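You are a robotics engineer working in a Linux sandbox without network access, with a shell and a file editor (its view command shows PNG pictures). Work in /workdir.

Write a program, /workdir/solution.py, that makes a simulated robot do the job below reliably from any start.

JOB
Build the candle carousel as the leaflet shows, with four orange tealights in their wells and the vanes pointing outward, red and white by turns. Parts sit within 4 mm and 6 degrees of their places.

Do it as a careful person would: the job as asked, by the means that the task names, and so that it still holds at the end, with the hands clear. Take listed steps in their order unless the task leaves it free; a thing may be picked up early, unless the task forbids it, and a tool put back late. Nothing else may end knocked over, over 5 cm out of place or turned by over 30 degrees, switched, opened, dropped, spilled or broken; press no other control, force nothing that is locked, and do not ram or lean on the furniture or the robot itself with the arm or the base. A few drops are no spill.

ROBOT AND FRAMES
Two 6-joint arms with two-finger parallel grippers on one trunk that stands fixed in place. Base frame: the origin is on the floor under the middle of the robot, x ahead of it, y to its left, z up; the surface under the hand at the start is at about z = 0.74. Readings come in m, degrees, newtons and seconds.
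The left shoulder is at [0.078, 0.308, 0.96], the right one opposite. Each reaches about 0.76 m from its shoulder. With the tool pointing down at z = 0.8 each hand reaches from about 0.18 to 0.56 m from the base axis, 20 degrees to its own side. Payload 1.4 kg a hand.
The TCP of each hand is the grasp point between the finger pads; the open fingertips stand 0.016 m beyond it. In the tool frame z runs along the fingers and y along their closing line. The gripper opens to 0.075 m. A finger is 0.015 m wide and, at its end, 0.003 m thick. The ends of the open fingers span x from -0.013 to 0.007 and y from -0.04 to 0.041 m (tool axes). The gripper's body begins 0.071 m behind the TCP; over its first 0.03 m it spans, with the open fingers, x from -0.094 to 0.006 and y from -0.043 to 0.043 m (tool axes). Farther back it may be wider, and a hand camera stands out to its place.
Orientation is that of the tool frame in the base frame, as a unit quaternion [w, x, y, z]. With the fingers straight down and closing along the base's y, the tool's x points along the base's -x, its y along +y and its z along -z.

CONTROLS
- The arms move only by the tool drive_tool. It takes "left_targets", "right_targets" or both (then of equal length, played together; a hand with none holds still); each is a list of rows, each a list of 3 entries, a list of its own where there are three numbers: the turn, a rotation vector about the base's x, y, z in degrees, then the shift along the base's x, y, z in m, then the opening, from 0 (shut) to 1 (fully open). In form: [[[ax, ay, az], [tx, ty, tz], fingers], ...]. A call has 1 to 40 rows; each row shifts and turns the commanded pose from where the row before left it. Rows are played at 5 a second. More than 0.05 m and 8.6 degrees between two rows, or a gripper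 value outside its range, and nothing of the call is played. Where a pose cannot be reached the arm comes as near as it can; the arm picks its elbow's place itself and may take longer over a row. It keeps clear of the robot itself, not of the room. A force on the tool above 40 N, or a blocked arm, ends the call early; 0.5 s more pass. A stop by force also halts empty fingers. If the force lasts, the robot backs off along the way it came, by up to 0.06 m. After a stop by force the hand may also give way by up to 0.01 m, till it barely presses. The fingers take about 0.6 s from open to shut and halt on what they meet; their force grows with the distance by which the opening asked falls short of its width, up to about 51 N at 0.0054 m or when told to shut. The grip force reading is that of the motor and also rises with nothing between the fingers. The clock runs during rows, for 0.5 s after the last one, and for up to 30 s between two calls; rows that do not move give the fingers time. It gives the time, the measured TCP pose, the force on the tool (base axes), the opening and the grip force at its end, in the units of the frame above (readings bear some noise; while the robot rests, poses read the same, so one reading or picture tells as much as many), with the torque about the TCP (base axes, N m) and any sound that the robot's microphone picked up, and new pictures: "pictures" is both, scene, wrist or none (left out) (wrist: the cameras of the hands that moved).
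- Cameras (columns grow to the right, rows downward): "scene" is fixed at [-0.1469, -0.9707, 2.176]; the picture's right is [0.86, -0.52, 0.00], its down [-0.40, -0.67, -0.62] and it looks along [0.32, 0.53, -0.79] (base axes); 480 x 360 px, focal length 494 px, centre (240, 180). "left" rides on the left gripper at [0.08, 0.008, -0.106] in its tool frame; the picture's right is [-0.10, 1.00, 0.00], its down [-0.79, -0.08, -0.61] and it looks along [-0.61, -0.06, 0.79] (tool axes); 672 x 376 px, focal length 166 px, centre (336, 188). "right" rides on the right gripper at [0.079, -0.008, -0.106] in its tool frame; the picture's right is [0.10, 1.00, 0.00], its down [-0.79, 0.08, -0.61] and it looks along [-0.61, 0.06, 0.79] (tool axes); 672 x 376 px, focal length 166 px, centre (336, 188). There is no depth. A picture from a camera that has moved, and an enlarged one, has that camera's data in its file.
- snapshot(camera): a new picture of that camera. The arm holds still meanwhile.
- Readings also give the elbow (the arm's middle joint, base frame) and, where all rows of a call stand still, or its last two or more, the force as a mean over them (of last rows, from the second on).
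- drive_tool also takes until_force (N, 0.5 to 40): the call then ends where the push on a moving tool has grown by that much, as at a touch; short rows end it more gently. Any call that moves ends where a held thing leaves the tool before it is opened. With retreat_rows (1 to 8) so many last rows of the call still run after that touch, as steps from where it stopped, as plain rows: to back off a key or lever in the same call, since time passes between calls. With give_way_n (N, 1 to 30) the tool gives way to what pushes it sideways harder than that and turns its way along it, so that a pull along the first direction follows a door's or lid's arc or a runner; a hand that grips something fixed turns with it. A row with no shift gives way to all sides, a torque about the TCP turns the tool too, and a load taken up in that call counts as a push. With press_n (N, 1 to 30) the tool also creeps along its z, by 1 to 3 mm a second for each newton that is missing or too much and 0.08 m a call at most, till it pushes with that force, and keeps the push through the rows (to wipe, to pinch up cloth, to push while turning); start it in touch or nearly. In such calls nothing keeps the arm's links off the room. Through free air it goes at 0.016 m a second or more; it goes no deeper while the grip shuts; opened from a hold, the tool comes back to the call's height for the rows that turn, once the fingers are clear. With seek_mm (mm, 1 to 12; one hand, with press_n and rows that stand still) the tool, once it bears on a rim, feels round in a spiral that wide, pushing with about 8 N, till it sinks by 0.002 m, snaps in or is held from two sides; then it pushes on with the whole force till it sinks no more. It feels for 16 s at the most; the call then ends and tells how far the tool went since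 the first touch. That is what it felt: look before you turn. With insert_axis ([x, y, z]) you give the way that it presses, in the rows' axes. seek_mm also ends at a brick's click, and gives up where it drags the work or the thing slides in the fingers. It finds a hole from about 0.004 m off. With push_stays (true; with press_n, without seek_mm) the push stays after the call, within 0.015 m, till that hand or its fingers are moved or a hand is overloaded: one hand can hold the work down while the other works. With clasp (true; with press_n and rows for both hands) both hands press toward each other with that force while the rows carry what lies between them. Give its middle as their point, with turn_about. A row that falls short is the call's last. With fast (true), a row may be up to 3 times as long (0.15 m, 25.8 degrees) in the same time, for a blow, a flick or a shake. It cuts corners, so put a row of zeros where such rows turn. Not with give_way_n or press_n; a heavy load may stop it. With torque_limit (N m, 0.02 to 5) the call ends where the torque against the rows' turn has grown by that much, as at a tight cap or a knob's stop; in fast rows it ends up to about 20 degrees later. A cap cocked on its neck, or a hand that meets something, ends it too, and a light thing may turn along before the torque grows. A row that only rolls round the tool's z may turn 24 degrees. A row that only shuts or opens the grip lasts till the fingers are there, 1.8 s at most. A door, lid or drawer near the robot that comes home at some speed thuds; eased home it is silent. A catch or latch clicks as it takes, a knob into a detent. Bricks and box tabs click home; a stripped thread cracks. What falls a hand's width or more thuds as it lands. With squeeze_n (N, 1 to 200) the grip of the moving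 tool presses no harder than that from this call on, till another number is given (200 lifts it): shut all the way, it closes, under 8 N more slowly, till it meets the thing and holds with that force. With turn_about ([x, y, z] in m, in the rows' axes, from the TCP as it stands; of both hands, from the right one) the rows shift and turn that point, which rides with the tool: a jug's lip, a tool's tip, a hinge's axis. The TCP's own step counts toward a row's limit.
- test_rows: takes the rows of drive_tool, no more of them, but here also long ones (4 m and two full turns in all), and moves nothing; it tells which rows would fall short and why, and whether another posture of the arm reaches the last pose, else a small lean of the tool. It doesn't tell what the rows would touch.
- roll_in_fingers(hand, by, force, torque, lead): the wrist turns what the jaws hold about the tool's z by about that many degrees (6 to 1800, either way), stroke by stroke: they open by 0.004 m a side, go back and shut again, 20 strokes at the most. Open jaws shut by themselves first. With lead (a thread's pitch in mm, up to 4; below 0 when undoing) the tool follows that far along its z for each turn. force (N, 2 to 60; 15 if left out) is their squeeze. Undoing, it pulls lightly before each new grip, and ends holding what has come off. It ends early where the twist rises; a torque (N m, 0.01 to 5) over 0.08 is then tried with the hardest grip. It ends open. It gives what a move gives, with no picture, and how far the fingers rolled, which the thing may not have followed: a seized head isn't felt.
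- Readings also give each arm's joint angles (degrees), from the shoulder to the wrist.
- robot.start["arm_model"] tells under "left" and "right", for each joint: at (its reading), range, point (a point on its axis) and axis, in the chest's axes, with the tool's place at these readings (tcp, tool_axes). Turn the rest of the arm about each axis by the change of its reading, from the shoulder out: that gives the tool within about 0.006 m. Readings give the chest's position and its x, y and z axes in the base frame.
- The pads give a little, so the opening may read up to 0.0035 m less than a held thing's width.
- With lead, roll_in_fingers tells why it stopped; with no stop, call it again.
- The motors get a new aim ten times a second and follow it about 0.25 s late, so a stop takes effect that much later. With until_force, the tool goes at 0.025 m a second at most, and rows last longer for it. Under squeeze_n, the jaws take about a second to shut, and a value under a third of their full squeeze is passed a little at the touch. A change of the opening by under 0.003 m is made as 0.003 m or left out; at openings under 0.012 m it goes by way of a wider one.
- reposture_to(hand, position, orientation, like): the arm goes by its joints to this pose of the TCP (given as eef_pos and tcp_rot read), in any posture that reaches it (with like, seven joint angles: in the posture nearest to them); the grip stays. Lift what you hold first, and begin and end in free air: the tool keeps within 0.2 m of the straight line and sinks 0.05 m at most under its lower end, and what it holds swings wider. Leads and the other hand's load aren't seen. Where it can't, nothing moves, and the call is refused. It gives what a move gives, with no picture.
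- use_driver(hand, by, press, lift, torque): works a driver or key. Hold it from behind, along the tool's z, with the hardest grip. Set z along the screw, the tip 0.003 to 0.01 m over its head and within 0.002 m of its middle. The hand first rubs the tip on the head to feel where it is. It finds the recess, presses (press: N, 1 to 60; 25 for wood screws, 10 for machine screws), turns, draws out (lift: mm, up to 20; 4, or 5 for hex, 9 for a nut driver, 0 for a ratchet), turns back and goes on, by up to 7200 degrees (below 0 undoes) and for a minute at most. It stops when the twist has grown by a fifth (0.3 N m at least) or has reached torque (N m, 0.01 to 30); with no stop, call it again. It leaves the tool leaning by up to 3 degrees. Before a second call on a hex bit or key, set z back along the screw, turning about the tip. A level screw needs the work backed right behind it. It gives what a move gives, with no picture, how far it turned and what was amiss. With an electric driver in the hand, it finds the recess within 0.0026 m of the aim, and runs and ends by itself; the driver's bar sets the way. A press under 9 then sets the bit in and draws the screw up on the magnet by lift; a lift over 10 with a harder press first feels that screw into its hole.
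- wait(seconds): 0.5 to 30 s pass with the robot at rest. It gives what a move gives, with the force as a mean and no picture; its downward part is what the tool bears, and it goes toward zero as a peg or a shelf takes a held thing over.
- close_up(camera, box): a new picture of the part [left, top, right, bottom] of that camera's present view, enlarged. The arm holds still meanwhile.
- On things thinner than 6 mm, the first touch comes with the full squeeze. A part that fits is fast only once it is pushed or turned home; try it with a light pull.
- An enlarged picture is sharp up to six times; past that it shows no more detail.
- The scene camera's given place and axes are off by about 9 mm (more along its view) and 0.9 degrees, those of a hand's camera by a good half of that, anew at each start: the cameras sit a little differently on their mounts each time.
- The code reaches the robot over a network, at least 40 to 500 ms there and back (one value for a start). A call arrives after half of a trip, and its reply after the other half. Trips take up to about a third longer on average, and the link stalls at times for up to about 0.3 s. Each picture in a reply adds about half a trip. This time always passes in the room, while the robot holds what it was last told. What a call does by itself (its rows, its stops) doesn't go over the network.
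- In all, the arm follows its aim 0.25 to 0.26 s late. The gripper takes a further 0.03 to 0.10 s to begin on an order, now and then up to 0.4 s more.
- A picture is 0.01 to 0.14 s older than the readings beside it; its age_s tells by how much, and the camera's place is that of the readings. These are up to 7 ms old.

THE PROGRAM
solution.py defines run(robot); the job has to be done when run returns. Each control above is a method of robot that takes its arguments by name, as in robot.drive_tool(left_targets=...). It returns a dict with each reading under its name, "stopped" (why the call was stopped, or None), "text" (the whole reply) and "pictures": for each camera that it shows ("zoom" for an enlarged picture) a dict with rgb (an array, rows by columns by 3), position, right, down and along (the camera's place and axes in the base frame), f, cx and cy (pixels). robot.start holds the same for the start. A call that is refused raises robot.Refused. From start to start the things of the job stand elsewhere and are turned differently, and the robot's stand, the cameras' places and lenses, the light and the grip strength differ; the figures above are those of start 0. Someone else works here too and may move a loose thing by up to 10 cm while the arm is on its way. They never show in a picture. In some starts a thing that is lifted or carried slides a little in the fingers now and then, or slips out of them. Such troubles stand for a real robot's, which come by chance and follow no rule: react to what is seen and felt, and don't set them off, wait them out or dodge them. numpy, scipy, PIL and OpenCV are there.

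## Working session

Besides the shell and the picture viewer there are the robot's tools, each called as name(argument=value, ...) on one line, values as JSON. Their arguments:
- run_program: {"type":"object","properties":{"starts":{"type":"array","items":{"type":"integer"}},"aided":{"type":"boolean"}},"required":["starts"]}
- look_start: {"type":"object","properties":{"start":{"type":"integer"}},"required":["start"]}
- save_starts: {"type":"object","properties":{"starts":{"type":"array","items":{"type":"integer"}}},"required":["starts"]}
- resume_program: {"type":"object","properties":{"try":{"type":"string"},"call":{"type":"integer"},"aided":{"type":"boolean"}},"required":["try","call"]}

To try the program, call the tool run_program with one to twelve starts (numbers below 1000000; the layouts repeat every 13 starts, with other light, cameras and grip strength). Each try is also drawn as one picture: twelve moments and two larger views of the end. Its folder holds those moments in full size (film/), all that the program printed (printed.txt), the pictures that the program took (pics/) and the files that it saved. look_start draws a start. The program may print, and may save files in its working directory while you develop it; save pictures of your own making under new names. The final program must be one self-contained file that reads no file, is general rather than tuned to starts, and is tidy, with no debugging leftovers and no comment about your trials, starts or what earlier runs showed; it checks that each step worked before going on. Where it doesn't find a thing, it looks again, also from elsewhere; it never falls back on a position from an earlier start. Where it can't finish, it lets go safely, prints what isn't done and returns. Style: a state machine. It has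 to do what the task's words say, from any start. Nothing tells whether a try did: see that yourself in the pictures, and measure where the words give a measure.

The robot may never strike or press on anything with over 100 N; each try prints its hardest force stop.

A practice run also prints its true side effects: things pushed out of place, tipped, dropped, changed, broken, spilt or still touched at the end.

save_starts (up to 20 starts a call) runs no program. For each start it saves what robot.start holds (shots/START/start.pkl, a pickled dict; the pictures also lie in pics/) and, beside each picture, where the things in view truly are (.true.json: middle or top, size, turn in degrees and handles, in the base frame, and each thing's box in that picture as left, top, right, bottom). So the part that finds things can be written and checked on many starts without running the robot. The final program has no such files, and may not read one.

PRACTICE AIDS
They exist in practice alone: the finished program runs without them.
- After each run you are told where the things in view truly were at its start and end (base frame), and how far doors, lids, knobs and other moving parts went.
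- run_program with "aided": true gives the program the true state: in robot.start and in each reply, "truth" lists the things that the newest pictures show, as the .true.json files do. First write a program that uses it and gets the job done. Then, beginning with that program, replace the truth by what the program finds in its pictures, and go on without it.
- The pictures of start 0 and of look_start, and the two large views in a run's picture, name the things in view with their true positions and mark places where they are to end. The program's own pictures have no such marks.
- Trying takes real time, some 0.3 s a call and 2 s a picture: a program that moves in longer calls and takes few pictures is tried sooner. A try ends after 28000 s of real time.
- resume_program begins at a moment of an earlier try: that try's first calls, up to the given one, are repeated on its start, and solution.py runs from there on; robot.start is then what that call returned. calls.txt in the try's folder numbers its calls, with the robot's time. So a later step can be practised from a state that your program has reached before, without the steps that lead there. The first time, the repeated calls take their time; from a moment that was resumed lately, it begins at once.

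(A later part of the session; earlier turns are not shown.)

```bash
cd /workdir && cat src/h_plan.py
```

```text
# ---------------------------------------------------------------- keeping clear

TRANSIT, BULK = 0.012, 0.006
TRUNK = [block((-100, -560, 700), (182, 560, 840), 50), block((-100, -360, 800), (110, 360, 905), 50),
         block((-150, -110, 900), (90, 110, 1500), 50)]
UNSURVEYED = block((100, -900, 700), (900, 900, 915), 30)
YONDER = [block((-50, -600, 0), (500, -115, 70), 20), block((-500, 600, 0), (500, 800, 700), 30),
          block((180, -250, 0), (500, 300, 300), 20)]


class Room:
    """What an arm has to keep clear of. partner gives the other arm's joints and opening, if it counts.
    A load is a shape with its pose in the tool frame."""

    def __init__(self, scene, arm, partner=None, skip=None):
        self.arm, self.balls = arm, np.zeros((0, 3))
        things = [t for t in scene.things if t.known and t is not skip and t is not arm.held]
        if not partner:
            things = [t for t in things if t is not arm.partner.held]
        solids = [(t.shape, t.T, BULK * (t.kind is LEAFLET)) for t in things] + [(s, np.eye(4), BULK) for s in TRUNK]
        if not scene.surveyed:
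            solids.append((UNSURVEYED, np.eye(4), BULK))
        if partner:
            T, self.balls = arm.partner.balls(partner[0])
            solids += [(jaws(partner[1]), T, 0.001), (PALM, T, BULK)]
        self.sure = len(solids)
        leaflet, board = scene.of_kind(LEAFLET)[0], scene.of_kind(VANE_BOARD)[0]
        for zone, beside in zip(YONDER, (board, scene.base, None if leaflet.known else scene.base)):
            if beside and beside.known:
                solids.append((zone, pose(None, [*beside.T[:2, 3], TABLE]), 0))
        self.solids, self.inverses = solids, [inv(T) for _, T, _ in solids]
        self.middles = np.array([apply(T, shape.middle) for shape, T, _ in solids])
        self.radii = np.array([shape.radius + extra for shape, _, extra in solids])

    def near(self, points, reach, count):
        far = np.linalg.norm(self.middles[:count, None] - points, axis=2).min(1)
        return np.flatnonzero(far < self.radii[:count] + reach)

    def slack(self, q, width, load=None, enough=0.025):
        """How far the arm is from touching anything; bulky parts are to stay a little farther off."""
        T, balls = self.arm.balls(q)
        least = min(enough, (balls[:, 2] - Arm.RADII).min() - TABLE - BULK)
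        bodies = [(jaws(width), T, 0), (PALM, T, BULK)] + ([(load[0], T @ load[1], 0)] if load else [])
        for shape, B, extra in bodies:
            least = min(least, apply(B, shape.corners)[:, 2].min() - TABLE - extra)
            for others, radii in ((self.balls, Arm.RADII[:len(self.balls)]), (balls[:7], Arm.RADII[:7])):
                least = min(least, shape.distance(apply(inv(B), others), least + BULK, radii) - BULK)
            for i in self.near(apply(B, shape.middle), shape.radius + least + extra, None if extra else self.sure):
                other, O, more = self.solids[i]
                least = min(least, clearance(shape, B, other, O, least + extra + more) - extra - more)
        for i in self.near(balls, Arm.RADII.max() + least + BULK, None):
            least = min(least, self.solids[i][0].distance(apply(self.inverses[i], balls), least + BULK, Arm.RADII) - BULK)
        apart = np.linalg.norm(balls[:, None] - self.balls, axis=2) - Arm.RADII[:, None] - Arm.RADII[:len(self.balls)]
        return min(least, apart.min(initial=1) - 2 * BULK)

    def free_line(self, A, B, width, margins, load=None):
        """Whether the tool can go straight from A to B; margins gives the slack needed at both ends (mm)."""
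        step = gap(A, B)
        shares = np.linspace(0, 1, int(np.linalg.norm(step[:3]) / 0.012) + 2)
        q, room = self.arm.solve(np.array([nudged(A, s * step) for s in shares]))
        needs = np.interp(shares, (0, 1), margins) * MM
        return room.min() > 1.5 * RAD and all(self.slack(p, width, load, need + 1e-4) >= need for p, need in zip(q, needs))

    def waypoints(self, A, B):
        """Joint angles of poses by which the tool might get from A to B."""
        vias = [shifted(T, h * EZ) for T in (A, B) for h in (0.02, 0.05, 0.1, 0.16)] + [home_pose(self.arm)]
        vias += [backed(T, d) for T in (A, B) for d in (0.03, 0.07)]
        vias += [shifted(T, d * heading(k * math.pi / 3)) for T in (A, B) for d in (0.04, 0.1) for k in range(6)]
        middle = (A[:3, 3] + B[:3, 3]) / 2
        places = middle * (1, 1, 0) + RANDOM.uniform((-0.17, -0.15, 0.9), (0.05, 0.15, 1.13), (50, 3))
        q, room = self.arm.solve(np.concatenate([vias, poses(hand_turns(self.arm, middle, 50), places)]))
        return q[room > 2 * RAD]

    def route(self, goal, width, load=None):
        """A free way to the joint angles goal, as the corners of a path; a narrow one only if no wide one is found."""
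        arm = self.arm
        ends = [(arm.pose_at(q), self.slack(q, width, load)) for q in (arm.q, goal)]

        def spread(A, B):
            step = gap(A, B)
            return np.linalg.norm(step[:3]) + 0.15 * np.linalg.norm(step[3:])

        def spare(q, margin):
            T = arm.pose_at(q)
            slack = self.slack(q, width, load)
            return slack if slack >= min(margin, *(s - 0.001 + 12 * margin * spread(E, T) for E, s in ends)) else None

        def passable(a, b, margin):
            marks = [arm.pose_at(q) for q in np.linspace(a, b, 5)]
            length, s = sum(map(spread, marks, marks[1:])) + 1e-6, 0.0
            while s < 1:
                slack = spare(b + s * (a - b), margin)
                if slack is None:
                    return False
                s += max(0.005, slack - 0.004) / length
            return True

        for margin in (TRANSIT, 0.007, 0.004, 0.002):
            nodes = np.vstack([arm.q, goal, self.waypoints(ends[0][0], ends[1][0])])
            usable = functools.lru_cache(maxsize=None)(lambda i: i == 1 or spare(nodes[i], margin) is not None)
            path = shortest_way(nodes, lambda i, j: usable(j) and passable(nodes[i], nodes[j], margin))
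            if path:
                return path
        raise Setback(f'no free way for the {arm.side} arm')


def shortest_way(nodes, linked, tries=400):
    """The postures on the shortest way from the first of the nodes to the second, or None."""
    far = np.linalg.norm((nodes[:, None] - nodes) * (1, 1, 0.8, 0.5, 0.5, 0.3), axis=2) + 0.05
    ways, queue = {0: []}, [(far[0, j] + far[j, 1], far[0, j], j, 0) for j in range(1, len(nodes))]
    heapq.heapify(queue)
    while queue and tries and 1 not in ways:
        _, cost, i, before = heapq.heappop(queue)
        if i not in ways:
            tries -= 1
            if linked(before, i):
                ways[i] = ways[before] + [nodes[i]]
                for j in set(range(len(nodes))) - set(ways):
                    heapq.heappush(queue, (cost + far[i, j] + far[j, 1], cost + far[i, j], j, i))
    return ways.get(1)


def home_pose(arm):
    return pose(frame(-EZ, -heading(0.25 * arm.sign)) @ rot(-EY * 10 * RAD), (0.27, 0.36 * arm.sign, 1.03))


def hand_turns(arm, point, count, low=(-15, -45, -100), high=(95, 45, 100)):
    """Random orientations of the tool near a point: leaning outward, leaning aside and rolled, in degrees."""
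    angles = RANDOM.uniform(low, high, (count, 3)) * (-RAD, RAD, RAD)
    return frame(-EZ, (arm.shoulder - point) * (1, 1, 0)) @ Rotation.from_euler('YXZ', angles).as_matrix()


def strain(q, room, care=1.0):
    """How awkward postures are: near the joints' ends, across the trunk, with the wrist bent aside, or stretched out,
    which counts by the care that the work takes, since a stretched arm follows small steps poorly."""
    turn, _, elbow, _, aside, roll = np.moveaxis(q / RAD, -1, 0)
    cost = np.exp(-room / (7 * RAD)) * 2 + (np.maximum(turn - 40, 0) / 25) ** 2 + ((aside - 90) / 55) ** 2
    cost += (roll / 150) ** 2 + care * (np.maximum(70 - elbow, 0) / 30) ** 2
    return np.where(room > 4.5 * RAD, cost, np.inf)


# ---------------------------------------------------------------- where to look from

def vantage(scene, arm, point, distance, rate, sights, tries=30):
    """Joint angles from which the arm's camera sees the point. rate(ways, q) gives the cost of lines of sight;
    each sight is some points that are to show, and the thing to which they belong."""
    count, other = 4000, arm.partner
    R, lens = hand_turns(arm, point, count), arm.lens(np.eye(4))
    ways = np.einsum('nij,nj->ni', R, lens.rays(RANDOM.uniform((0.27, 0.14), (0.73, 0.4), (count, 2)) * lens.size))
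    farther = RANDOM.uniform(1, 1.4, count)
    T = poses(R, point - ways * distance * farther[:, None] - R @ lens.eye)
    q, room = arm.solve(T)
    uv = lens.project((np.vstack([points[:12] for points, _ in sights]) - T[:, None, :3, 3]) @ R)[0]
    cost = np.nan_to_num(rate(ways, q) + 0.2 * np.linalg.norm(q - arm.q, axis=1)) + 0.3 * strain(q, room) + 0.6 * farther
    cost += 3 * (1 - lens.inside(uv, 5).mean(1)) + np.where(T[:, 2, 3] > TABLE + 0.1, 0, np.inf)
    space, found = Room(scene, arm, (other.q, other.width)), []
    for i in np.argsort(cost)[:600]:
        if cost[i] == np.inf or len(found) == tries or (found and cost[i] > min(found)[0]):
            break
        if space.slack(q[i], arm.width, arm.load, 0.016) > 0.015:
            found.append((cost[i] + 3 * max(hidden_share(scene, arm, T[i], space.balls, *sight) for sight in sights), i))
    if not found:
        raise Setback(f'the {arm.side} arm finds no place to look from')
    return q[min(found)[1]]


def hidden_share(scene, arm, T, balls, X, thing):
    """How many of the points X of a thing would be hidden by others with the tool at T."""
    eye = arm.lens(T).eye
    rays = unit(X - eye)
    along = np.clip(rays @ (balls - eye).T, 0, np.linalg.norm(X - eye, axis=1)[:, None])
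    hidden = (np.linalg.norm(eye + along[..., None] * rays[:, None] - balls, axis=2) < Arm.RADII).any(1)
    for shape, B in scene.blockers(thing, arm) + [(jaws(arm.width), T)]:
        hidden |= shape.hides(apply(inv(B), X), apply(inv(B), eye))
    return hidden.sum() / max(len(X), 1)


def from_above(elevation, others=(), apart=50, tried=()):
    """Rates lines of sight: they are to look down by about that many degrees, to differ from the others
    by the angle apart, and a little from those that were tried."""
    def rate(ways, q):
        cost = ((np.arcsin(-ways[:, 2]) / RAD - elevation) / 25) ** 2
        for other, least in [(way, apart) for way in others] + [(way, 30) for way in tried]:
            cost += 4 * (1 - np.minimum(np.arccos(np.abs(ways @ other).clip(0, 1)) / (least * RAD), 1)) ** 2
        return cost
    return rate


# ---------------------------------------------------------------- how to get a part to its seat

SPINS = np.array([pose(rot(EZ * a * RAD)) for a in range(0, 360, 10)])


class Seat:
    """A place on a host. The part's tip (a height on its axis) goes in at the mouth by depth, if it is aimed to within
    leeway; it is let go when it has no more than fall to go. All are given in mm."""

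    def __init__(self, kind, host, mouth, tip, depth, leeway, fall=0.0, turn=0.0):
        self.kind, self.host, self.part = kind, host, None
        self.tip, self.depth, self.leeway, self.fall = tip * MM * EZ, depth * MM, leeway, fall * MM
        self.local = pose(rot(EZ * turn), np.array(mouth) * MM - self.tip - self.depth * EZ)

    @property
    def T(self):
        return self.host.T @ self.local

    @property
    def mouth(self):
        return apply(self.T, self.tip + self.depth * EZ)

    def raised(self, height):
        return self.T @ pose(None, height * EZ)

    def course(self, arm, q, height):
        """The part's pose at a height over the seat, and the slant of its way. Through the mouth it goes on the arc
        that the shoulder gives alone, which leaves the other joints exact; it comes upright when it is well inside."""
        _, points, axes = arm.chain.links(q)
        speed, over = cross(axes[1], self.mouth - points[1]), height - self.depth + 0.0005
        slant = speed / speed[2] if over > -0.0045 else EZ
        T = shifted(self.raised(height), (slant - EZ) * over)
        lean = max(over + min(0.55 * (self.depth - self.fall), 0.011), 0) / speed[2]
        return turn_about(apply(T, self.tip), axes[1] * lean) @ T, slant


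def spins_of(kind):
    return SPINS[:1] if kind in VANES else SPINS


class Choices:
    """For each of some grips, the best of some poses of the part at which an arm can hold it, worked out when asked.
    clear(grip, j, T) tells whether pose number j, with the tool at T, is free."""

    def __init__(self, arm, grips, places, rise, clear, care, ease=0.0):
        self.grips, self.clear, self.found = grips, clear, {}
        self.tools = places @ np.array([g.G for g in grips])[:, None]
        ends = map(arm.solve, (self.tools, shifted(self.tools, rise * EZ)))
        self.costs = np.maximum(*(strain(q, room + ease, care) for q, room in ends)) + [[g.cost] for g in grips]
        self.least = self.costs.min(1)

    def best(self, i):
        """The cost and the number of the pose for grip i; the cost is infinite if there is none."""
        if i not in self.found:
            order = [j for j in np.argsort(self.costs[i])[:24] if self.costs[i, j] < np.inf]
            free = ((self.costs[i, j], j) for j in order if self.clear(self.grips[i], j, self.tools[i, j]))
            self.found[i] = next(free, (np.inf, None))
        return self.found[i]

    def possible(self, count):
        """The numbers of the best grips that will do."""
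        order = [i for i in np.argsort(self.least) if self.least[i] < np.inf]
        return list(itertools.islice((i for i in order if self.best(i)[0] < np.inf), count))


class Planner:
    """Finds the grips, and hand-overs if need be, by which one part gets to one of some seats."""

    def __init__(self, scene, part, shunned=()):
        self.scene, self.part, self.shunned = scene, part, shunned
        self.grips, self.spins = grips_of(part.kind), spins_of(part.kind)
        self.rooms = {arm: Room(scene, arm, skip=part) for arm in scene.arms}
        self.starts = {arm: self.pickings(arm) for arm in scene.arms}
        self.places = self.endings = None

    def toward(self, seats):
        self.places = [(seat, spin) for seat in seats for spin in self.spins]
        self.endings = {arm: self.fittings(arm, self.grips) for arm in self.scene.arms}
        return self

    def fittings(self, arm, grips, ease=0):
        """The ways to fit the part; ease cuts the margins, for a grip that has turned out a little unlike its plan."""
        room, margins = Room(self.scene, arm, skip=self.part), (1 - ease, 1.5 - ease)

        def clear(grip, j, T):
            seat = self.places[j][0]
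            hover = shifted(T, (seat.depth + HOVER) * seat.T[:3, 2])
            return (room.free_line(T, hover, grip.width + 0.004, margins)
                    and room.free_line(T, backed(T, STANDOFF), grip.loose, margins))

        choices = Choices(arm, grips, np.array([seat.raised(0.7 * seat.fall) @ spin for seat, spin in self.places]),
                          self.places[0][0].depth + HOVER, clear, 5, ease * RAD)
        choices.least[[not grip.good for grip in grips]] = np.inf
        return choices

    def pickings(self, arm):
        """The ways to take the part up. One that stands in a rack must not be twisted, or it jams in its hole."""
        room = self.rooms[arm]

        def clear(grip, j, T):
            return (room.free_line(T, backed(T, STANDOFF), grip.wide, (0.3, 5))
                    and room.free_line(T, shifted(T, STANDOFF * EZ), grip.width, (0.3, 3)))

        choices = Choices(arm, self.grips, self.part.T @ self.spins, STANDOFF, clear, 1.5)
        if self.scene.rack_of(self.part):
            choices.least[[grip.twists for grip in self.grips]] = np.inf
        for G in self.shunned:
            alike = np.array([grip.resembles(G) for grip in self.grips])
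            choices.least += 1.5 * alike
            choices.costs += 1.5 * alike[:, None]
        return choices

    def meeting(self, giver, held, prices):
        """The best way to pass the part from the grip held into one of the other arm's grips, which have their prices:
        (cost, the grip, the giver's tool pose), or None."""
        taker, count = giver.partner, 1000
        grips = [g.turned(a * RAD) for g in prices for a in range(0, 360, 20)] if len(self.spins) > 1 else prices
        grips = [g for g in grips if hands_apart(held, g)]
        if not grips:
            return None
        places = RANDOM.uniform((0.3, -0.17, 0.86), (0.45, 0.17, 1.06), (count, 3))
        A = poses(hand_turns(giver, places.mean(0), count, (-10, -50, -110), (100, 50, 110)), places)
        B = (A @ inv(held.G))[:, None] @ np.array([g.G for g in grips])
        qa, room = giver.solve(A)
        qb, other_room = taker.solve(B)
        cost = (strain(qa, room) + 2 * (places[:, 2] - 0.86))[:, None] + strain(qb, other_room)
        cost += [prices[g.source] + 1 for g in grips]
        fifth = np.partition(cost, 4, axis=0)[4]
        cost[cost > fifth] = np.inf
        for i, j in zip(*np.unravel_index(np.argsort(cost, None)[:90], cost.shape)):
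            if cost[i, j] == np.inf:
                break
            grip = grips[j]
            if (self.rooms[giver].slack(qa[i], held.wide, (self.part.shape, inv(held.G))) > TRANSIT
                    and Room(self.scene, taker, (qa[i], held.width), self.part).free_line(
                        B[i, j], backed(B[i, j], STANDOFF), grip.wide, (1, 4))
                    and Room(self.scene, giver, (qb[i, j], grip.width), self.part).free_line(
                        A[i], backed(A[i], STANDOFF), held.loose, (0, 2))):
                return cost[i, j], grip, A[i]
        return None

    def hand_over(self, giver, held, depth):
        """A meeting from which the part can be fitted after depth hand-overs in all, or None."""
        ends = self.endings[giver.partner]
        if depth == 1:
            return self.meeting(giver, held, {self.grips[i]: ends.best(i)[0] for i in ends.possible(14)})
        goals = [self.grips[i] for i in self.endings[giver].possible(14)]
        grips = [g for g in self.grips if goals and not g.askew and (len(self.spins) > 1 or any(hands_apart(g, e) for e in goals))]
        for _ in range(8):
            first = self.meeting(giver, held, {g: g.cost for g in grips})
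            if not first:
                break
            second = self.hand_over(giver.partner, first[1], 1)
            if second:
                return first[0] + second[0], *first[1:]
            grips = [g for g in grips if not g.resembles(first[1].source.G)]
        return None

    def pick(self, depth):
        """The cost, the arm and the grip with which to take the part up for depth hand-overs, or None."""
        options = []
        for arm, picks in self.starts.items():
            ends = self.endings[arm]
            least = picks.least + (0 if depth else ends.least)
            for i in picks.possible(6 // depth) if depth else np.argsort(least):
                if least[i] >= min([np.inf] + [option[0] for option in options]):
                    break
                cost, j = picks.best(i)
                if cost < np.inf:
                    grip = self.grips[i].turned(j * 10 * RAD)
                    rest = self.hand_over(arm, grip, depth) if depth else ends.best(i)
                    options += [(cost + rest[0], arm, grip)] if rest and rest[0] < np.inf else []
        return min(options, key=lambda option: option[0], default=None)


def cheapest(plan_for):
    """The plan that costs least; more hand-overs are only tried while they might pay."""
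    best = None
    for depth in range(3):
        if not best or best[0] > 1 + 2 * depth:
            best = min(filter(None, (best, plan_for(depth))), key=lambda plan: plan[0], default=None)
    return best


@functools.lru_cache(maxsize=30000)
def hands_apart(held, grip):
    """Whether a hand can come and take the grip while another has the grip held."""
    if grip.G[:3, 2] @ held.G[:3, 2] > 0.5:
        return False
    return (clearance(jaws(held.loose), held.G, jaws(grip.wide), grip.G, 0.004) > 0.003
            and clearance(PALM, held.G, PALM, grip.G, 0.016) > 0.015)


def swept(T, hub, turn):
    """The poses through which T passes as it is turned with the hub."""
    steps = np.linspace(0, turn, int(abs(turn) / (5 * RAD)) + 2)
    return steps, np.array([turn_about(hub.T[:3, 3], hub.T[:3, 2] * a) @ T for a in steps])


def fork_for(scene, hub, turn):
    """The arm, the seated vane and the grip with which the hub can be swung farthest toward the turn, and how far."""
    options = []
    for arm, vane, grip in itertools.product(scene.arms, scene.of_kind(*VANES), forks()):
        if vane.seat:
            steps, tools = swept(vane.T @ grip.G, hub, turn)
            costs = np.maximum.accumulate(strain(*arm.solve(tools)))
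            costs += grip.cost + 15 * grip.width + 2.5 * np.abs(steps - turn)
            k = np.argmin(costs)
            if costs[k] < np.inf and abs(steps[k]) > 15 * RAD:
                options.append((costs[k], arm, vane, grip, steps[k]))
    for _, arm, vane, grip, reach in sorted(options, key=lambda option: option[0])[:150]:
        free = True
        for step in (0, reach, reach / 2):
            with hub.supposed(hub.spun(step)):
                T = vane.T @ grip.G
                free = free and Room(scene, arm, skip=vane).free_line(T, backed(T, STANDOFF), grip.loose, (1.5, 3))
        if free:
            return arm, vane, grip, reach
    raise Setback('no way is found to turn the hub')


def pushed(part, A, way):
    """Where a part should come to lie if shut fingers go that way from the pose A."""
    T, spread, count = part.T, 0.55 * part.shape.radius, 14
    for B in (shifted(A, way * (k + 1) / count) for k in range(count)):
        if clearance(jaws(SHUT), B, part.shape, T, 0.002) < 0.0005:
            middle = apply(T, part.shape.middle)
            lever = cross(EZ, apply(B, FINGERTIP * EZ) - middle) / spread
            slide = np.linalg.solve(np.eye(3) + np.outer(lever, lever), way / count)
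            T = shifted(turn_about(middle, EZ * (lever @ slide) / spread) @ T, slide)
    return T


def pushes(scene, arm, part):
    """Ways to push the part with shut fingers, the easiest first: the tool's pose, its way, and the part's new pose."""
    count, corners = 3000, part.corners
    points = 0.25 * part.middle + 0.75 * RANDOM.choice(corners, count)
    ways = 0.06 * unit(RANDOM.normal(size=(count, 3)) * (1, 1, 0))
    A = poses(hand_turns(arm, part.middle, count, (-10, -25, -110), (50, 25, 110)), points - 0.45 * ways)
    A = backed(A, FINGERTIP)
    A[:, 2, 3] = corners[:, 2].min() + RANDOM.choice((0.004, 0.013), count) - (A[:, 2, :3] @ jaws(SHUT).corners.T).min(1)
    along = np.einsum('nij,ni->nj', A[:, :3, :3], unit(ways))
    cost = np.maximum(strain(*arm.solve(A)), strain(*arm.solve(shifted(A, ways))))
    cost += 3 * np.minimum(along[:, 2], 0) ** 2 + np.minimum(along[:, 0], 0) ** 2 + RANDOM.uniform(0, 0.5, count)
    before, during = Room(scene, arm), Room(scene, arm, skip=part)
    others = [t for t in scene.things if t.known and t is not part]
    for i in itertools.takewhile(lambda i: cost[i] < np.inf, np.argsort(cost)[:600]):
        B = shifted(A[i], ways[i])
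        if before.free_line(A[i], backed(A[i], STANDOFF), SHUT, (3, 5)) and during.free_line(A[i], B, SHUT, (2.5, 2.5)):
            T = pushed(part, A[i], ways[i])
            if (np.linalg.norm(apply(T, part.shape.corners) - corners, axis=1).max() > 0.02
                    and all(clearance(part.shape, shifted(T, 0.003 * EZ), t.shape, t.T, 0.001) > 0 for t in others)):
                yield arm, A[i], ways[i], T


def push_for(scene, part):
    """The push that should leave the most ways to take the part up, nearer to the middle of the table."""
    options, arms = [], [] if scene.rack_of(part) else scene.arms
    for arm, A, way, T in itertools.chain(*(itertools.islice(pushes(scene, arm, part), 25) for arm in arms)):
        ahead = apply(T, part.shape.middle)[0]
        if ahead > min(0.36, part.middle[0]):
            with part.supposed(T):
                ways = sum(len(picks.possible(12)) for picks in Planner(scene, part).starts.values())
            options.append((ways - 30 * abs(ahead - 0.42), arm, A, way, T))
            if ways >= 12:
                break
    if not options:
        raise Setback(f'no way is found to take or push the {part.kind.name}')
    return max(options, key=lambda option: option[0])[1:]


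def resting_place(scene, arm):
    """The tool's pose for laying the held part down on a free spot, as low and as upright as may be."""
    part, count, base = arm.held, 4000, scene.base.middle
    places = RANDOM.uniform((0.32, base[1] - 0.33, 0), (0.48, base[1] + 0.33, 0), (count, 3))
    T = poses(hand_turns(arm, places.mean(0), count, (-15, -60, -120), (80, 60, 120)), places)
    upward = (T @ part.local)[:, 2]
    lowest = (upward[:, :3] @ part.shape.corners.T).min(1)
    T[:, 2, 3] = TABLE + RANDOM.choice((0.003, 0.012), count) - lowest - upward[:, 3]
    cost = strain(*arm.solve(T)) + 100 * (T[:, 2, 3] + upward[:, 3] + upward[:, :3] @ part.shape.middle)
    cost += 8 * np.arccos(upward[:, 2].clip(-1, 1)) * (part.kind in (TEALIGHT, TREE, HUB, *VANES))
    room = Room(scene, arm)
    for i in np.argsort(cost)[:1500]:
        if (cost[i] < np.inf and room.free_line(T[i], shifted(T[i], STANDOFF * EZ), arm.grip.wide, (2, 12), arm.load)
                and room.free_line(T[i], backed(T[i], STANDOFF), arm.grip.wide, (2, 4))):
            return T[i]
    raise Setback(f'no free spot is found for the {part.kind.name}')
```

```bash
cd /workdir && cat src/i_skills.py
```

```text
# ---------------------------------------------------------------- what the hands can do

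def tolerances(shift, turn, R=np.eye(3)):
    """Weights for an error in pose, from how much of it (mm, degrees) can be borne along the axes of R."""
    return np.linalg.inv(np.sqrt(doubt(shift, turn))) @ np.kron(np.eye(2), R.T)


def about(point, origin, covariance):
    """A covariance that is given at a point, restated at a frame's origin."""
    return carry(origin - point) @ covariance @ carry(origin - point).T


class Hands:
    """The skills of both arms."""

    def __init__(self, robot):
        self.robot, self.scene = robot, Scene(robot)

    def room(self, arm):
        other = arm.partner
        return Room(self.scene, arm, (other.q, other.width))

    def travel(self, arm, q):
        if np.isnan(q).any():
            raise Setback(f'the {arm.side} arm cannot reach')
        if np.abs(q - arm.q).max() > 1 * RAD:
            arm.move(self.room(arm).route(q, arm.width, arm.load), 0.03 if arm.held else 0.04)

    def park(self, arm):
        q = arm.solve(home_pose(arm))[0]
        if np.abs(q - arm.q).max() > 8 * RAD:
            self.travel(arm, q)

    def face(self, arm, point, distance, rate, sights):
        self.travel(arm, vantage(self.scene, arm, point, distance, rate, sights))

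    def nearer_arm(self, point):
        return min(self.scene.arms, key=lambda arm: np.linalg.norm(point - arm.shoulder))

    def sight_fingers(self, arm, width):
        """Measures where the fingers are in their camera's view."""
        arm.fingers(width)
        shape = jaws_shape(arm.width / MM)
        tips = apply(arm.T, [(x, y * arm.width / 2, z) for y in (1, -1) for x, z in ((6e-3, FINGERTIP), (6e-3, -0.03))])
        return self.scene.measure(arm, arm.look(tips, 0.02), arm, shape, 0.6)

    def calibrate(self, arm):
        """Looks at the base in very different postures, and at the fingers, to learn the arm's flaws."""
        scene, postures, sighted, widths = self.scene, [arm.q], 0, [0.03, 0.05, 0.075]

        def novelty(ways, q):
            unlike = np.linalg.norm((q[:, None] - np.array(postures)) * (1, 1, 1, 1, 1.2, 0.6), axis=2).min(1)
            return from_above(55)(ways, q) - 3 * np.minimum(unlike, 0.6 + 0.15 * sighted)

        for _ in range(12):
            self.face(arm, scene.base.middle, 0.26, novelty, [scene.base.sight()])
            postures.append(arm.q)
            sighted += scene.sight_base(arm, scene.look(arm, scene.base, scene.base.corners))
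            if widths and self.sight_fingers(arm, widths[-1]):
                widths.pop()
            if sighted >= 6 and not widths:
                break
        if sighted < 4 or len(widths) > 2:
            raise Setback(f'the {arm.side} camera does not make out the base or the fingers')

    def search_spot(self, point, half, ways=(), anywhere=False):
        """Searches a square of the table for all that is missing, from another side than the ways; gives its own."""
        scene, arm = self.scene, self.nearer_arm(point)
        zone = np.array([(point[0] + x, point[1] + y, TABLE + 0.03) for x in (-half, 0, half) for y in (-half, 0, half)])
        self.park(arm.partner)
        self.face(arm, zone[4], 0.08 + 1.6 * half, from_above(62, ways, 35), [(zone, None)])
        view = arm.look(zone, 0.01)
        for thing in scene.of_kind(*FLAT):
            if thing.known:
                scene.measure(arm, view, thing, thing.shape, 0.65)
        scene.scan(arm, view, anywhere=anywhere)
        return unit(zone[4] - view.eye)

    def inspect(self, arm, thing):
        """Looks at a loose thing from near by and from two sides; tells whether it is there.
        Where the picture suits another pose better than the one believed, that one is taken."""
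        scene, views = self.scene, []
        for _ in range(4):
            ways = [unit(thing.middle - view.eye) for view in views]
            self.face(arm, thing.middle, 0.14 + 0.7 * thing.shape.radius, from_above(52, ways), [thing.sight()])
            view = scene.look(arm, thing, thing.corners, 0.02)
            followed = bool(views) and scene.track(arm, view, thing, doubt(3, 5))
            both = [view] + (views[-2:] + [view]) * bool(views)
            mark = scene.judge(thing, thing.T, [view], doubt(1, 1))[0] if followed else 0
            guesses = [thing.T] + scene.guesses(view, thing, apply(thing.T, thing.kind.heart))
            best, T = max((scene.judge(thing, T, both) for T in guesses), key=lambda m: m[0])
            note('inspect', thing.kind.name, round(mark, 2), round(best, 2))
            if max(mark, best) < 0.7 * thing.kind.mark:
                return False
            if best > mark + 0.03:
                mark, T = best, thing.kind.nearest(T, thing.T)
                thing.reset(T, None, doubt(2, 3) if views else scene.first_doubt(thing.kind, view, T))
                followed = scene.measure(arm, view, thing, thing.shape)
            views.append(view)
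            if followed and len(views) > 1 and mark > thing.kind.mark - 0.02 * len(views):
                scene.settle(thing)
                return True
        return False

    def look_round(self, arm, part):
        """Makes sure of the loose things near a part; those that have gone are no longer known."""
        scene, balls = self.scene, self.room(arm).balls
        near = [t for t in scene.loose() if t.known and t is not part and np.linalg.norm(t.middle - part.middle) < 0.13]
        view = arm.look(np.vstack([t.corners for t in near])) if near else None
        for thing in near:
            points, _ = thing.sight()
            if view.inside(view.project(points)[0]).all() and hidden_share(scene, arm, arm.T, balls, points, thing) < 0.25:
                thing.known = scene.track(arm, view, thing, doubt(3, 6))

    def reach_in(self, arm, part, grip, opening, guide, slack):
        """Brings the open fingers to a grip on the part, with the camera on the guide: the part or what bears it."""
        arm.fingers(opening)
        self.travel(arm, arm.solve(backed(part.T @ grip.G, STANDOFF))[0])
        for distance in (0.014, 0):
            if not self.scene.track(arm, self.scene.look(arm, guide, guide.corners), guide, slack):
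                raise Setback(f'the {guide.kind.name} is not where it was')
            arm.glide(backed(part.T @ grip.G, distance))
        for _ in range(6):
            if not arm.nudge(arm.T[:3, 3], gap(arm.T, part.T @ grip.G), tolerances((1.2, 1.5, 1), 2.5, arm.T[:3, :3])):
                break

    def take(self, arm, part, grip):
        """Shuts the fingers on the part."""
        self.reach_in(arm, part, grip, grip.wide, part, doubt(2, 3))
        note('grasp', arm, part, grip)
        arm.fingers(0, part.kind.squeeze)
        note('width', round(arm.width / MM, 1), round(grip.width / MM, 1))
        if not grip.fits(arm.width):
            arm.fingers(grip.wide)
            part.loosen(doubt(4, 8))
            raise Setback(f'the fingers missed the {part.kind.name}')

    def own(self, arm, part, grip):
        """From now on the part rides in the hand, centred and squared by the pads."""
        part.attach(arm)
        pinch = apply(part.local @ grip.G, (0, 0, FINGERTIP - 0.004))
        across = grip.G[:3, 1]
        if grip.askew and (arm.width < 0.0095 or (arm.width < 0.0122 and abs(across[2]) > 0.8)):
            across = np.sign(across) * (EY if arm.width < 0.0095 else EZ)
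        local = turn_about(pinch, swing(part.local[:3, :3] @ across, EY)) @ part.local
        local = shifted(local, -pinch[1] * EY)
        covariance = doubt(2, 10) if grip.askew else doubt((1.2, 0.4, 1.2), (1.2, 3, 1.2))
        part.reset(local, arm, about(pinch, local[:3, 3], covariance))
        arm.held, arm.grip = part, grip

    def feel_held(self, arm):
        if not arm.grip.fits(arm.width):
            raise Setback(f'the {arm.held.kind.name} is no longer in the grip')

    def sight_held(self, arm, view, holder, tries=20):
        """Measures the part in the holder's hand, which may have slid in the fingers; more tries search farther."""
        part = holder.held
        slide = doubt(3, 15) if holder.grip.askew else doubt((4, 0.6, 4), (3, 10, 3))
        return self.scene.track(arm, view, part, about(FINGERTIP * EZ, part.local[:3, 3], slide * tries / 20), tries)

    def check_held(self, arm):
        """After a move: the part is still in the hand, and where. If need be, the other camera comes to look."""
        scene, part, helper = self.scene, arm.held, arm.partner
        self.feel_held(arm)
        part.loosen(about(FINGERTIP * EZ, part.local[:3, 3], doubt((0.4, 0.1, 0.4), (0.3, 0.8, 0.3))))
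        view = scene.look(arm, part, part.corners, 0.012)
        if self.sight_held(arm, view, arm) or self.sight_held(arm, view, arm, 80):
            return
        self.face(helper, part.middle, 0.18, from_above(30, [unit(part.middle - view.eye)]), [part.sight()])
        if not self.sight_held(helper, scene.look(helper, part, part.corners, 0.03), arm, 120):
            raise Vanished(f'the {part.kind.name} does not show in the hand')

    def lies_still(self, arm, board):
        """Whether the board shows where it was, to the arm's camera or else to the other one."""
        for eye in (arm, arm.partner):
            if eye is not arm:
                self.face(eye, board.middle, 0.28, from_above(45), [board.sight()])
            if self.scene.measure(eye, eye.look(board.corners), board, board.shape):
                return True
        return False

    def pick_up(self, arm, part, grip):
        """Takes the part and lifts it; if its rack comes along, both are set down again."""
        board = self.scene.rack_of(part)
        self.take(arm, part, grip)
        self.own(arm, part, grip)
        low = arm.T
        arm.glide(shifted(low, STANDOFF * EZ), 0.006, wholly=False)
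        if board and not self.lies_still(arm, board):
            arm.glide(low, 0.005)
            self.let_go(arm)
            board.known = False
            raise Setback(f'the {part.kind.name} sticks in its rack')
        self.check_held(arm)

    def push(self, part):
        """Pushes a part with shut fingers to where it should be easier to take."""
        arm, A, way, T = push_for(self.scene, part)
        note('push', arm.side, A[:3, 3], A[:3, 2], way, gap(part.T, T) / np.repeat([MM, RAD], 3))
        self.park(arm.partner)
        self.reach_in(arm, part, Grip(inv(part.T) @ A, SHUT), SHUT, part, doubt(2, 3))
        part.reset(T, None, doubt((8, 8, 2), (8, 8, 20)))
        arm.glide(shifted(arm.T, way), 0.005, wholly=False)
        arm.glide(shifted(backed(arm.T, STANDOFF), -0.1 * way), wholly=False)

    def pass_on(self, giver, grip, meeting):
        """Hands the held part to the other arm."""
        taker, part = giver.partner, giver.held
        self.park(taker)
        self.travel(giver, giver.solve(meeting)[0])
        self.check_held(giver)
        self.take(taker, part, grip)
        giver.fingers(giver.grip.loose)
        self.own(taker, part, grip)
        giver.held = None
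        giver.withdraw()
        self.park(giver)
        self.check_held(taker)

    def sight_host(self, arm, view, host):
        if host in self.scene.of_kind(*PLAY):
            return self.scene.track(arm, view, host, PLAY[host.kind])
        return self.scene.measure(arm, view, host, host.shape)

    def watch(self, arm, holder, seat):
        """One picture of the held part at its seat; tells whether both were made out."""
        scene, part, host = self.scene, holder.held, seat.host
        near = [p for p in part.corners if np.linalg.norm(p - seat.mouth) < 0.13]
        view = scene.look(arm, host, [*near, *(seat.mouth + 0.035 * np.vstack([np.eye(3), -np.eye(3)]))])
        found = self.sight_host(arm, view, host)
        if self.sight_held(arm, view, holder) and found:
            return True
        if host.kind is BASE and not found:
            scene.sight_base(arm, scene.look(arm, host, host.corners, 0.08))
        return False

    def steer(self, arm, seat, spin, height, weights, enough=0.0):
        """One step that takes the held part toward that height over its seated pose, unless it is near enough
        or no step would help; tells whether one was taken."""
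        part, (T, slant) = arm.held, seat.course(arm, arm.q, height)
        tip, shear = apply(part.T, seat.tip), np.eye(6)
        shear[:2, 2] = -slant[:2]
        step = carry(tip - part.T[:3, 3]) @ gap(part.T, T @ spin)
        note('steer', round((height - seat.depth) / MM), shear @ step / np.repeat([MM, RAD], 3))
        return np.linalg.norm(weights @ shear @ step) > enough and arm.nudge(tip, step, weights @ shear)

    def line_up(self, arm, seat, spin):
        """Brings the part's tip to just over the mouth of its seat. One camera alone is unsure of depth,
        so the other arm's camera watches from the side."""
        part, helper = arm.held, arm.partner
        self.park(helper)
        q, grip = arm.q, spin @ inv(part.local)
        for _ in range(2):
            q = arm.solve(seat.course(arm, q, seat.depth + HOVER)[0] @ grip)[0]
        self.travel(arm, q)
        self.check_held(arm)
        self.watch(arm, arm, seat)
        weights = tolerances((seat.leeway, seat.leeway, 2), (1.1, 1.1, 2 if part.kind in VANES else 30))
        ways, seen, height = [unit(seat.mouth - arm.camera.T[:3, 3])], False, 0.006
        for enough in np.linspace(0.9, 2.1, 10):
            if not seen:
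                sights = [thing.sight(seat.mouth) for thing in (part, seat.host)]
                self.face(helper, seat.mouth + 0.008 * EZ, 0.15, from_above(30, ways[:1], 75, ways[1:]), sights)
                ways.append(unit(seat.mouth - helper.camera.T[:3, 3]))
            seen = self.watch(helper, arm, seat)
            self.watch(arm, arm, seat)
            if self.off_axis(seat, part) > 0.025:
                raise Setback(f'the place for the {part.kind.name} is not where it was')
            steps = 0
            while seen and steps < 9 and self.steer(arm, seat, spin, seat.depth + height, weights, 0.5 if steps else enough):
                steps += 1
            if steps:
                arm.relax()
            elif seen and height < 0.006:
                return
            height = 0.004 if seen else height
        raise Setback(f'the {part.kind.name} cannot be lined up with its place')

    def height_over(self, seat, part):
        return (apply(inv(seat.T) @ part.T, seat.tip) - seat.tip)[2]

    def off_axis(self, seat, part):
        return np.linalg.norm(apply(inv(seat.T) @ part.T, seat.tip)[:2])

    def lower(self, arm, seat, spin):
        """Lowers the lined-up part into its seat, till it is home or goes no farther."""
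        part, stalls = arm.held, 0
        note('enter', arm, part, seat)
        while stalls < 4 and self.height_over(seat, part) > seat.fall + 0.0005:
            height = self.height_over(seat, part)
            inside = seat.depth - height
            goal = max(min(height - 0.8 * min(inside, 0.025), seat.depth) - 0.003, seat.fall - 0.0015)
            leeway = max(seat.leeway, 1.2 * (inside > 0.002))
            shifts = (leeway, leeway, 0.7 + 0.15 * np.clip(goal, 0, max(inside, 0)) / MM)
            self.steer(arm, seat, spin, goal, tolerances(shifts, (1.4, 1.4, 3 if part.kind in VANES else 30)))
            self.feel_held(arm)
            stalls += self.height_over(seat, part) > 0.7 * height + 0.3 * goal
        note('pushed', arm, part, seat)
        arm.relax()

    def insert(self, arm, seat, spin):
        """Lowers the part until the cameras show it home. One that sticks well inside is better let go than pulled."""
        part = arm.held
        for _ in range(3):
            self.lower(arm, seat, spin)
            if seat.host.kind in PLAY:
                seat.host.loosen(PLAY[seat.host.kind] / 4)
            for eye in (arm.partner, arm):
                self.watch(eye, arm, seat)
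            note('pushed', arm, part, seat)
            height = self.height_over(seat, part)
            if height < min(seat.fall + 0.0018, seat.depth - 0.0015):
                return
            if height > seat.depth - 0.0015:
                break
        if height > seat.depth - 0.006:
            raise Setback(f'the {part.kind.name} does not go in')

    def let_go(self, arm, host=None):
        part, arm.held = arm.held, None
        part.attach(host)
        part.loosen(doubt(1.5, 3))
        arm.fingers(arm.grip.loose)
        arm.withdraw()

    def lay_down(self, arm):
        self.park(arm.partner)
        T = resting_place(self.scene, arm)
        self.travel(arm, arm.solve(shifted(T, STANDOFF * EZ))[0])
        arm.glide(T, 0.005)
        self.let_go(arm)

    def sits(self, seat, part):
        """Whether the part is believed to be in its seat, within the play that it has there."""
        shift = np.linalg.norm(apply(part.T, seat.tip) - apply(seat.T, seat.tip))
        turn = part.kind.turn_between(part.T, seat.T) if part.kind in VANES else angle(part.T[:3, 2], seat.T[:3, 2])
        note('seated', part, seat, (shift / MM, turn / RAD))
        return shift < (0.0035 if part.kind is TREE else 0.0028) and turn < 5.5 * RAD

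    def confirm(self, seat, part):
        """Looks whether a part sits in its seat: first from where the hands are, then from other sides."""
        scene, ways = self.scene, []
        for attempt in range(3):
            seen = 0
            for arm in scene.arms:
                if attempt:
                    rate, sights = from_above(40, ways[-1:], 60, ways[:-1]), [part.sight(), seat.host.sight(seat.mouth)]
                    with contextlib.suppress(Setback):
                        self.face(arm, part.middle, 0.13 + 0.7 * part.shape.radius, rate, sights)
                view = scene.look(arm, part, [*part.corners, *(seat.mouth + 0.04 * np.vstack([np.eye(3), -np.eye(3)]))])
                ways.append(unit(part.middle - view.eye))
                self.sight_host(arm, view, seat.host)
                seen += scene.track(arm, view, part, doubt(2, 5))
            if seen and self.sits(seat, part):
                return True
            if not seen and part.kind in VANES:
                self.sight_rotor(self.scene.arms[attempt % 2], seat.host)
        return False

    def sight_carousel(self, arm):
        """Looks afresh where the base stands, and at the shaky parts on it."""
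        scene, base = self.scene, self.scene.base
        self.face(arm, base.middle, 0.28, from_above(42), [base.sight()])
        scene.sight_base(arm, scene.look(arm, base, base.corners, 0.06))
        for thing in scene.of_kind(*PLAY):
            if thing.seat:
                thing.reset(pose(frame(EZ, thing.local[:3, 0]), thing.seat.local[:3, 3]), thing.parent, PLAY[thing.kind])
                if thing.kind is HUB:
                    self.sight_rotor(arm, thing)

    def sight_rotor(self, arm, hub):
        """Finds how the hub is turned: roughly from its vanes, then from its sockets."""
        scene, vanes = self.scene, [t for t in self.scene.of_kind(*VANES) if t.parent is hub]
        rim = np.array([hub.T[:3, 3] + 0.105 * heading(a) for a in np.arange(12) * math.pi / 6])
        self.face(arm, hub.T[:3, 3], 0.19, from_above(55), [(rim, None), hub.sight()])
        view, masks = arm.look(rim), [(jaws(a.width).pieces + PALM.pieces[:2], a.T) for a in scene.arms]

        def agreement(spin):
            with hub.supposed(hub.spun(spin)):
                return sum(likeness(view, vane.kind, vane.T, masks) for vane in vanes) - 0.03 * abs(spin)

        spin = max(np.arange(-180, 180, 4) * RAD, key=agreement)
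        note('rotor', round(spin / RAD), round(agreement(spin), 2), len(vanes))
        hub.local = hub.spun(spin)
        hub.loosen(PLAY[HUB])
        if not self.sight_host(arm, view, hub):
            raise Setback('the hub is not made out')

    def turn_hub(self, hub, turn):
        """Straddles a seated vane with open fingers and swings the hub round by it, as far as the arm can."""
        arm, vane, grip, reach = fork_for(self.scene, hub, turn)
        note('fork', arm.side, round(turn / RAD), round(reach / RAD))
        self.park(arm.partner)
        self.reach_in(arm, vane, grip, grip.loose, hub, PLAY[HUB])
        arm.move(list(arm.solve(swept(vane.T @ grip.G, hub, reach)[1][1:])[0]), 0.008)
        hub.local = hub.spun(reach - np.sign(reach) * 5 * RAD)
        arm.withdraw()
        self.sight_rotor(arm, hub)
```

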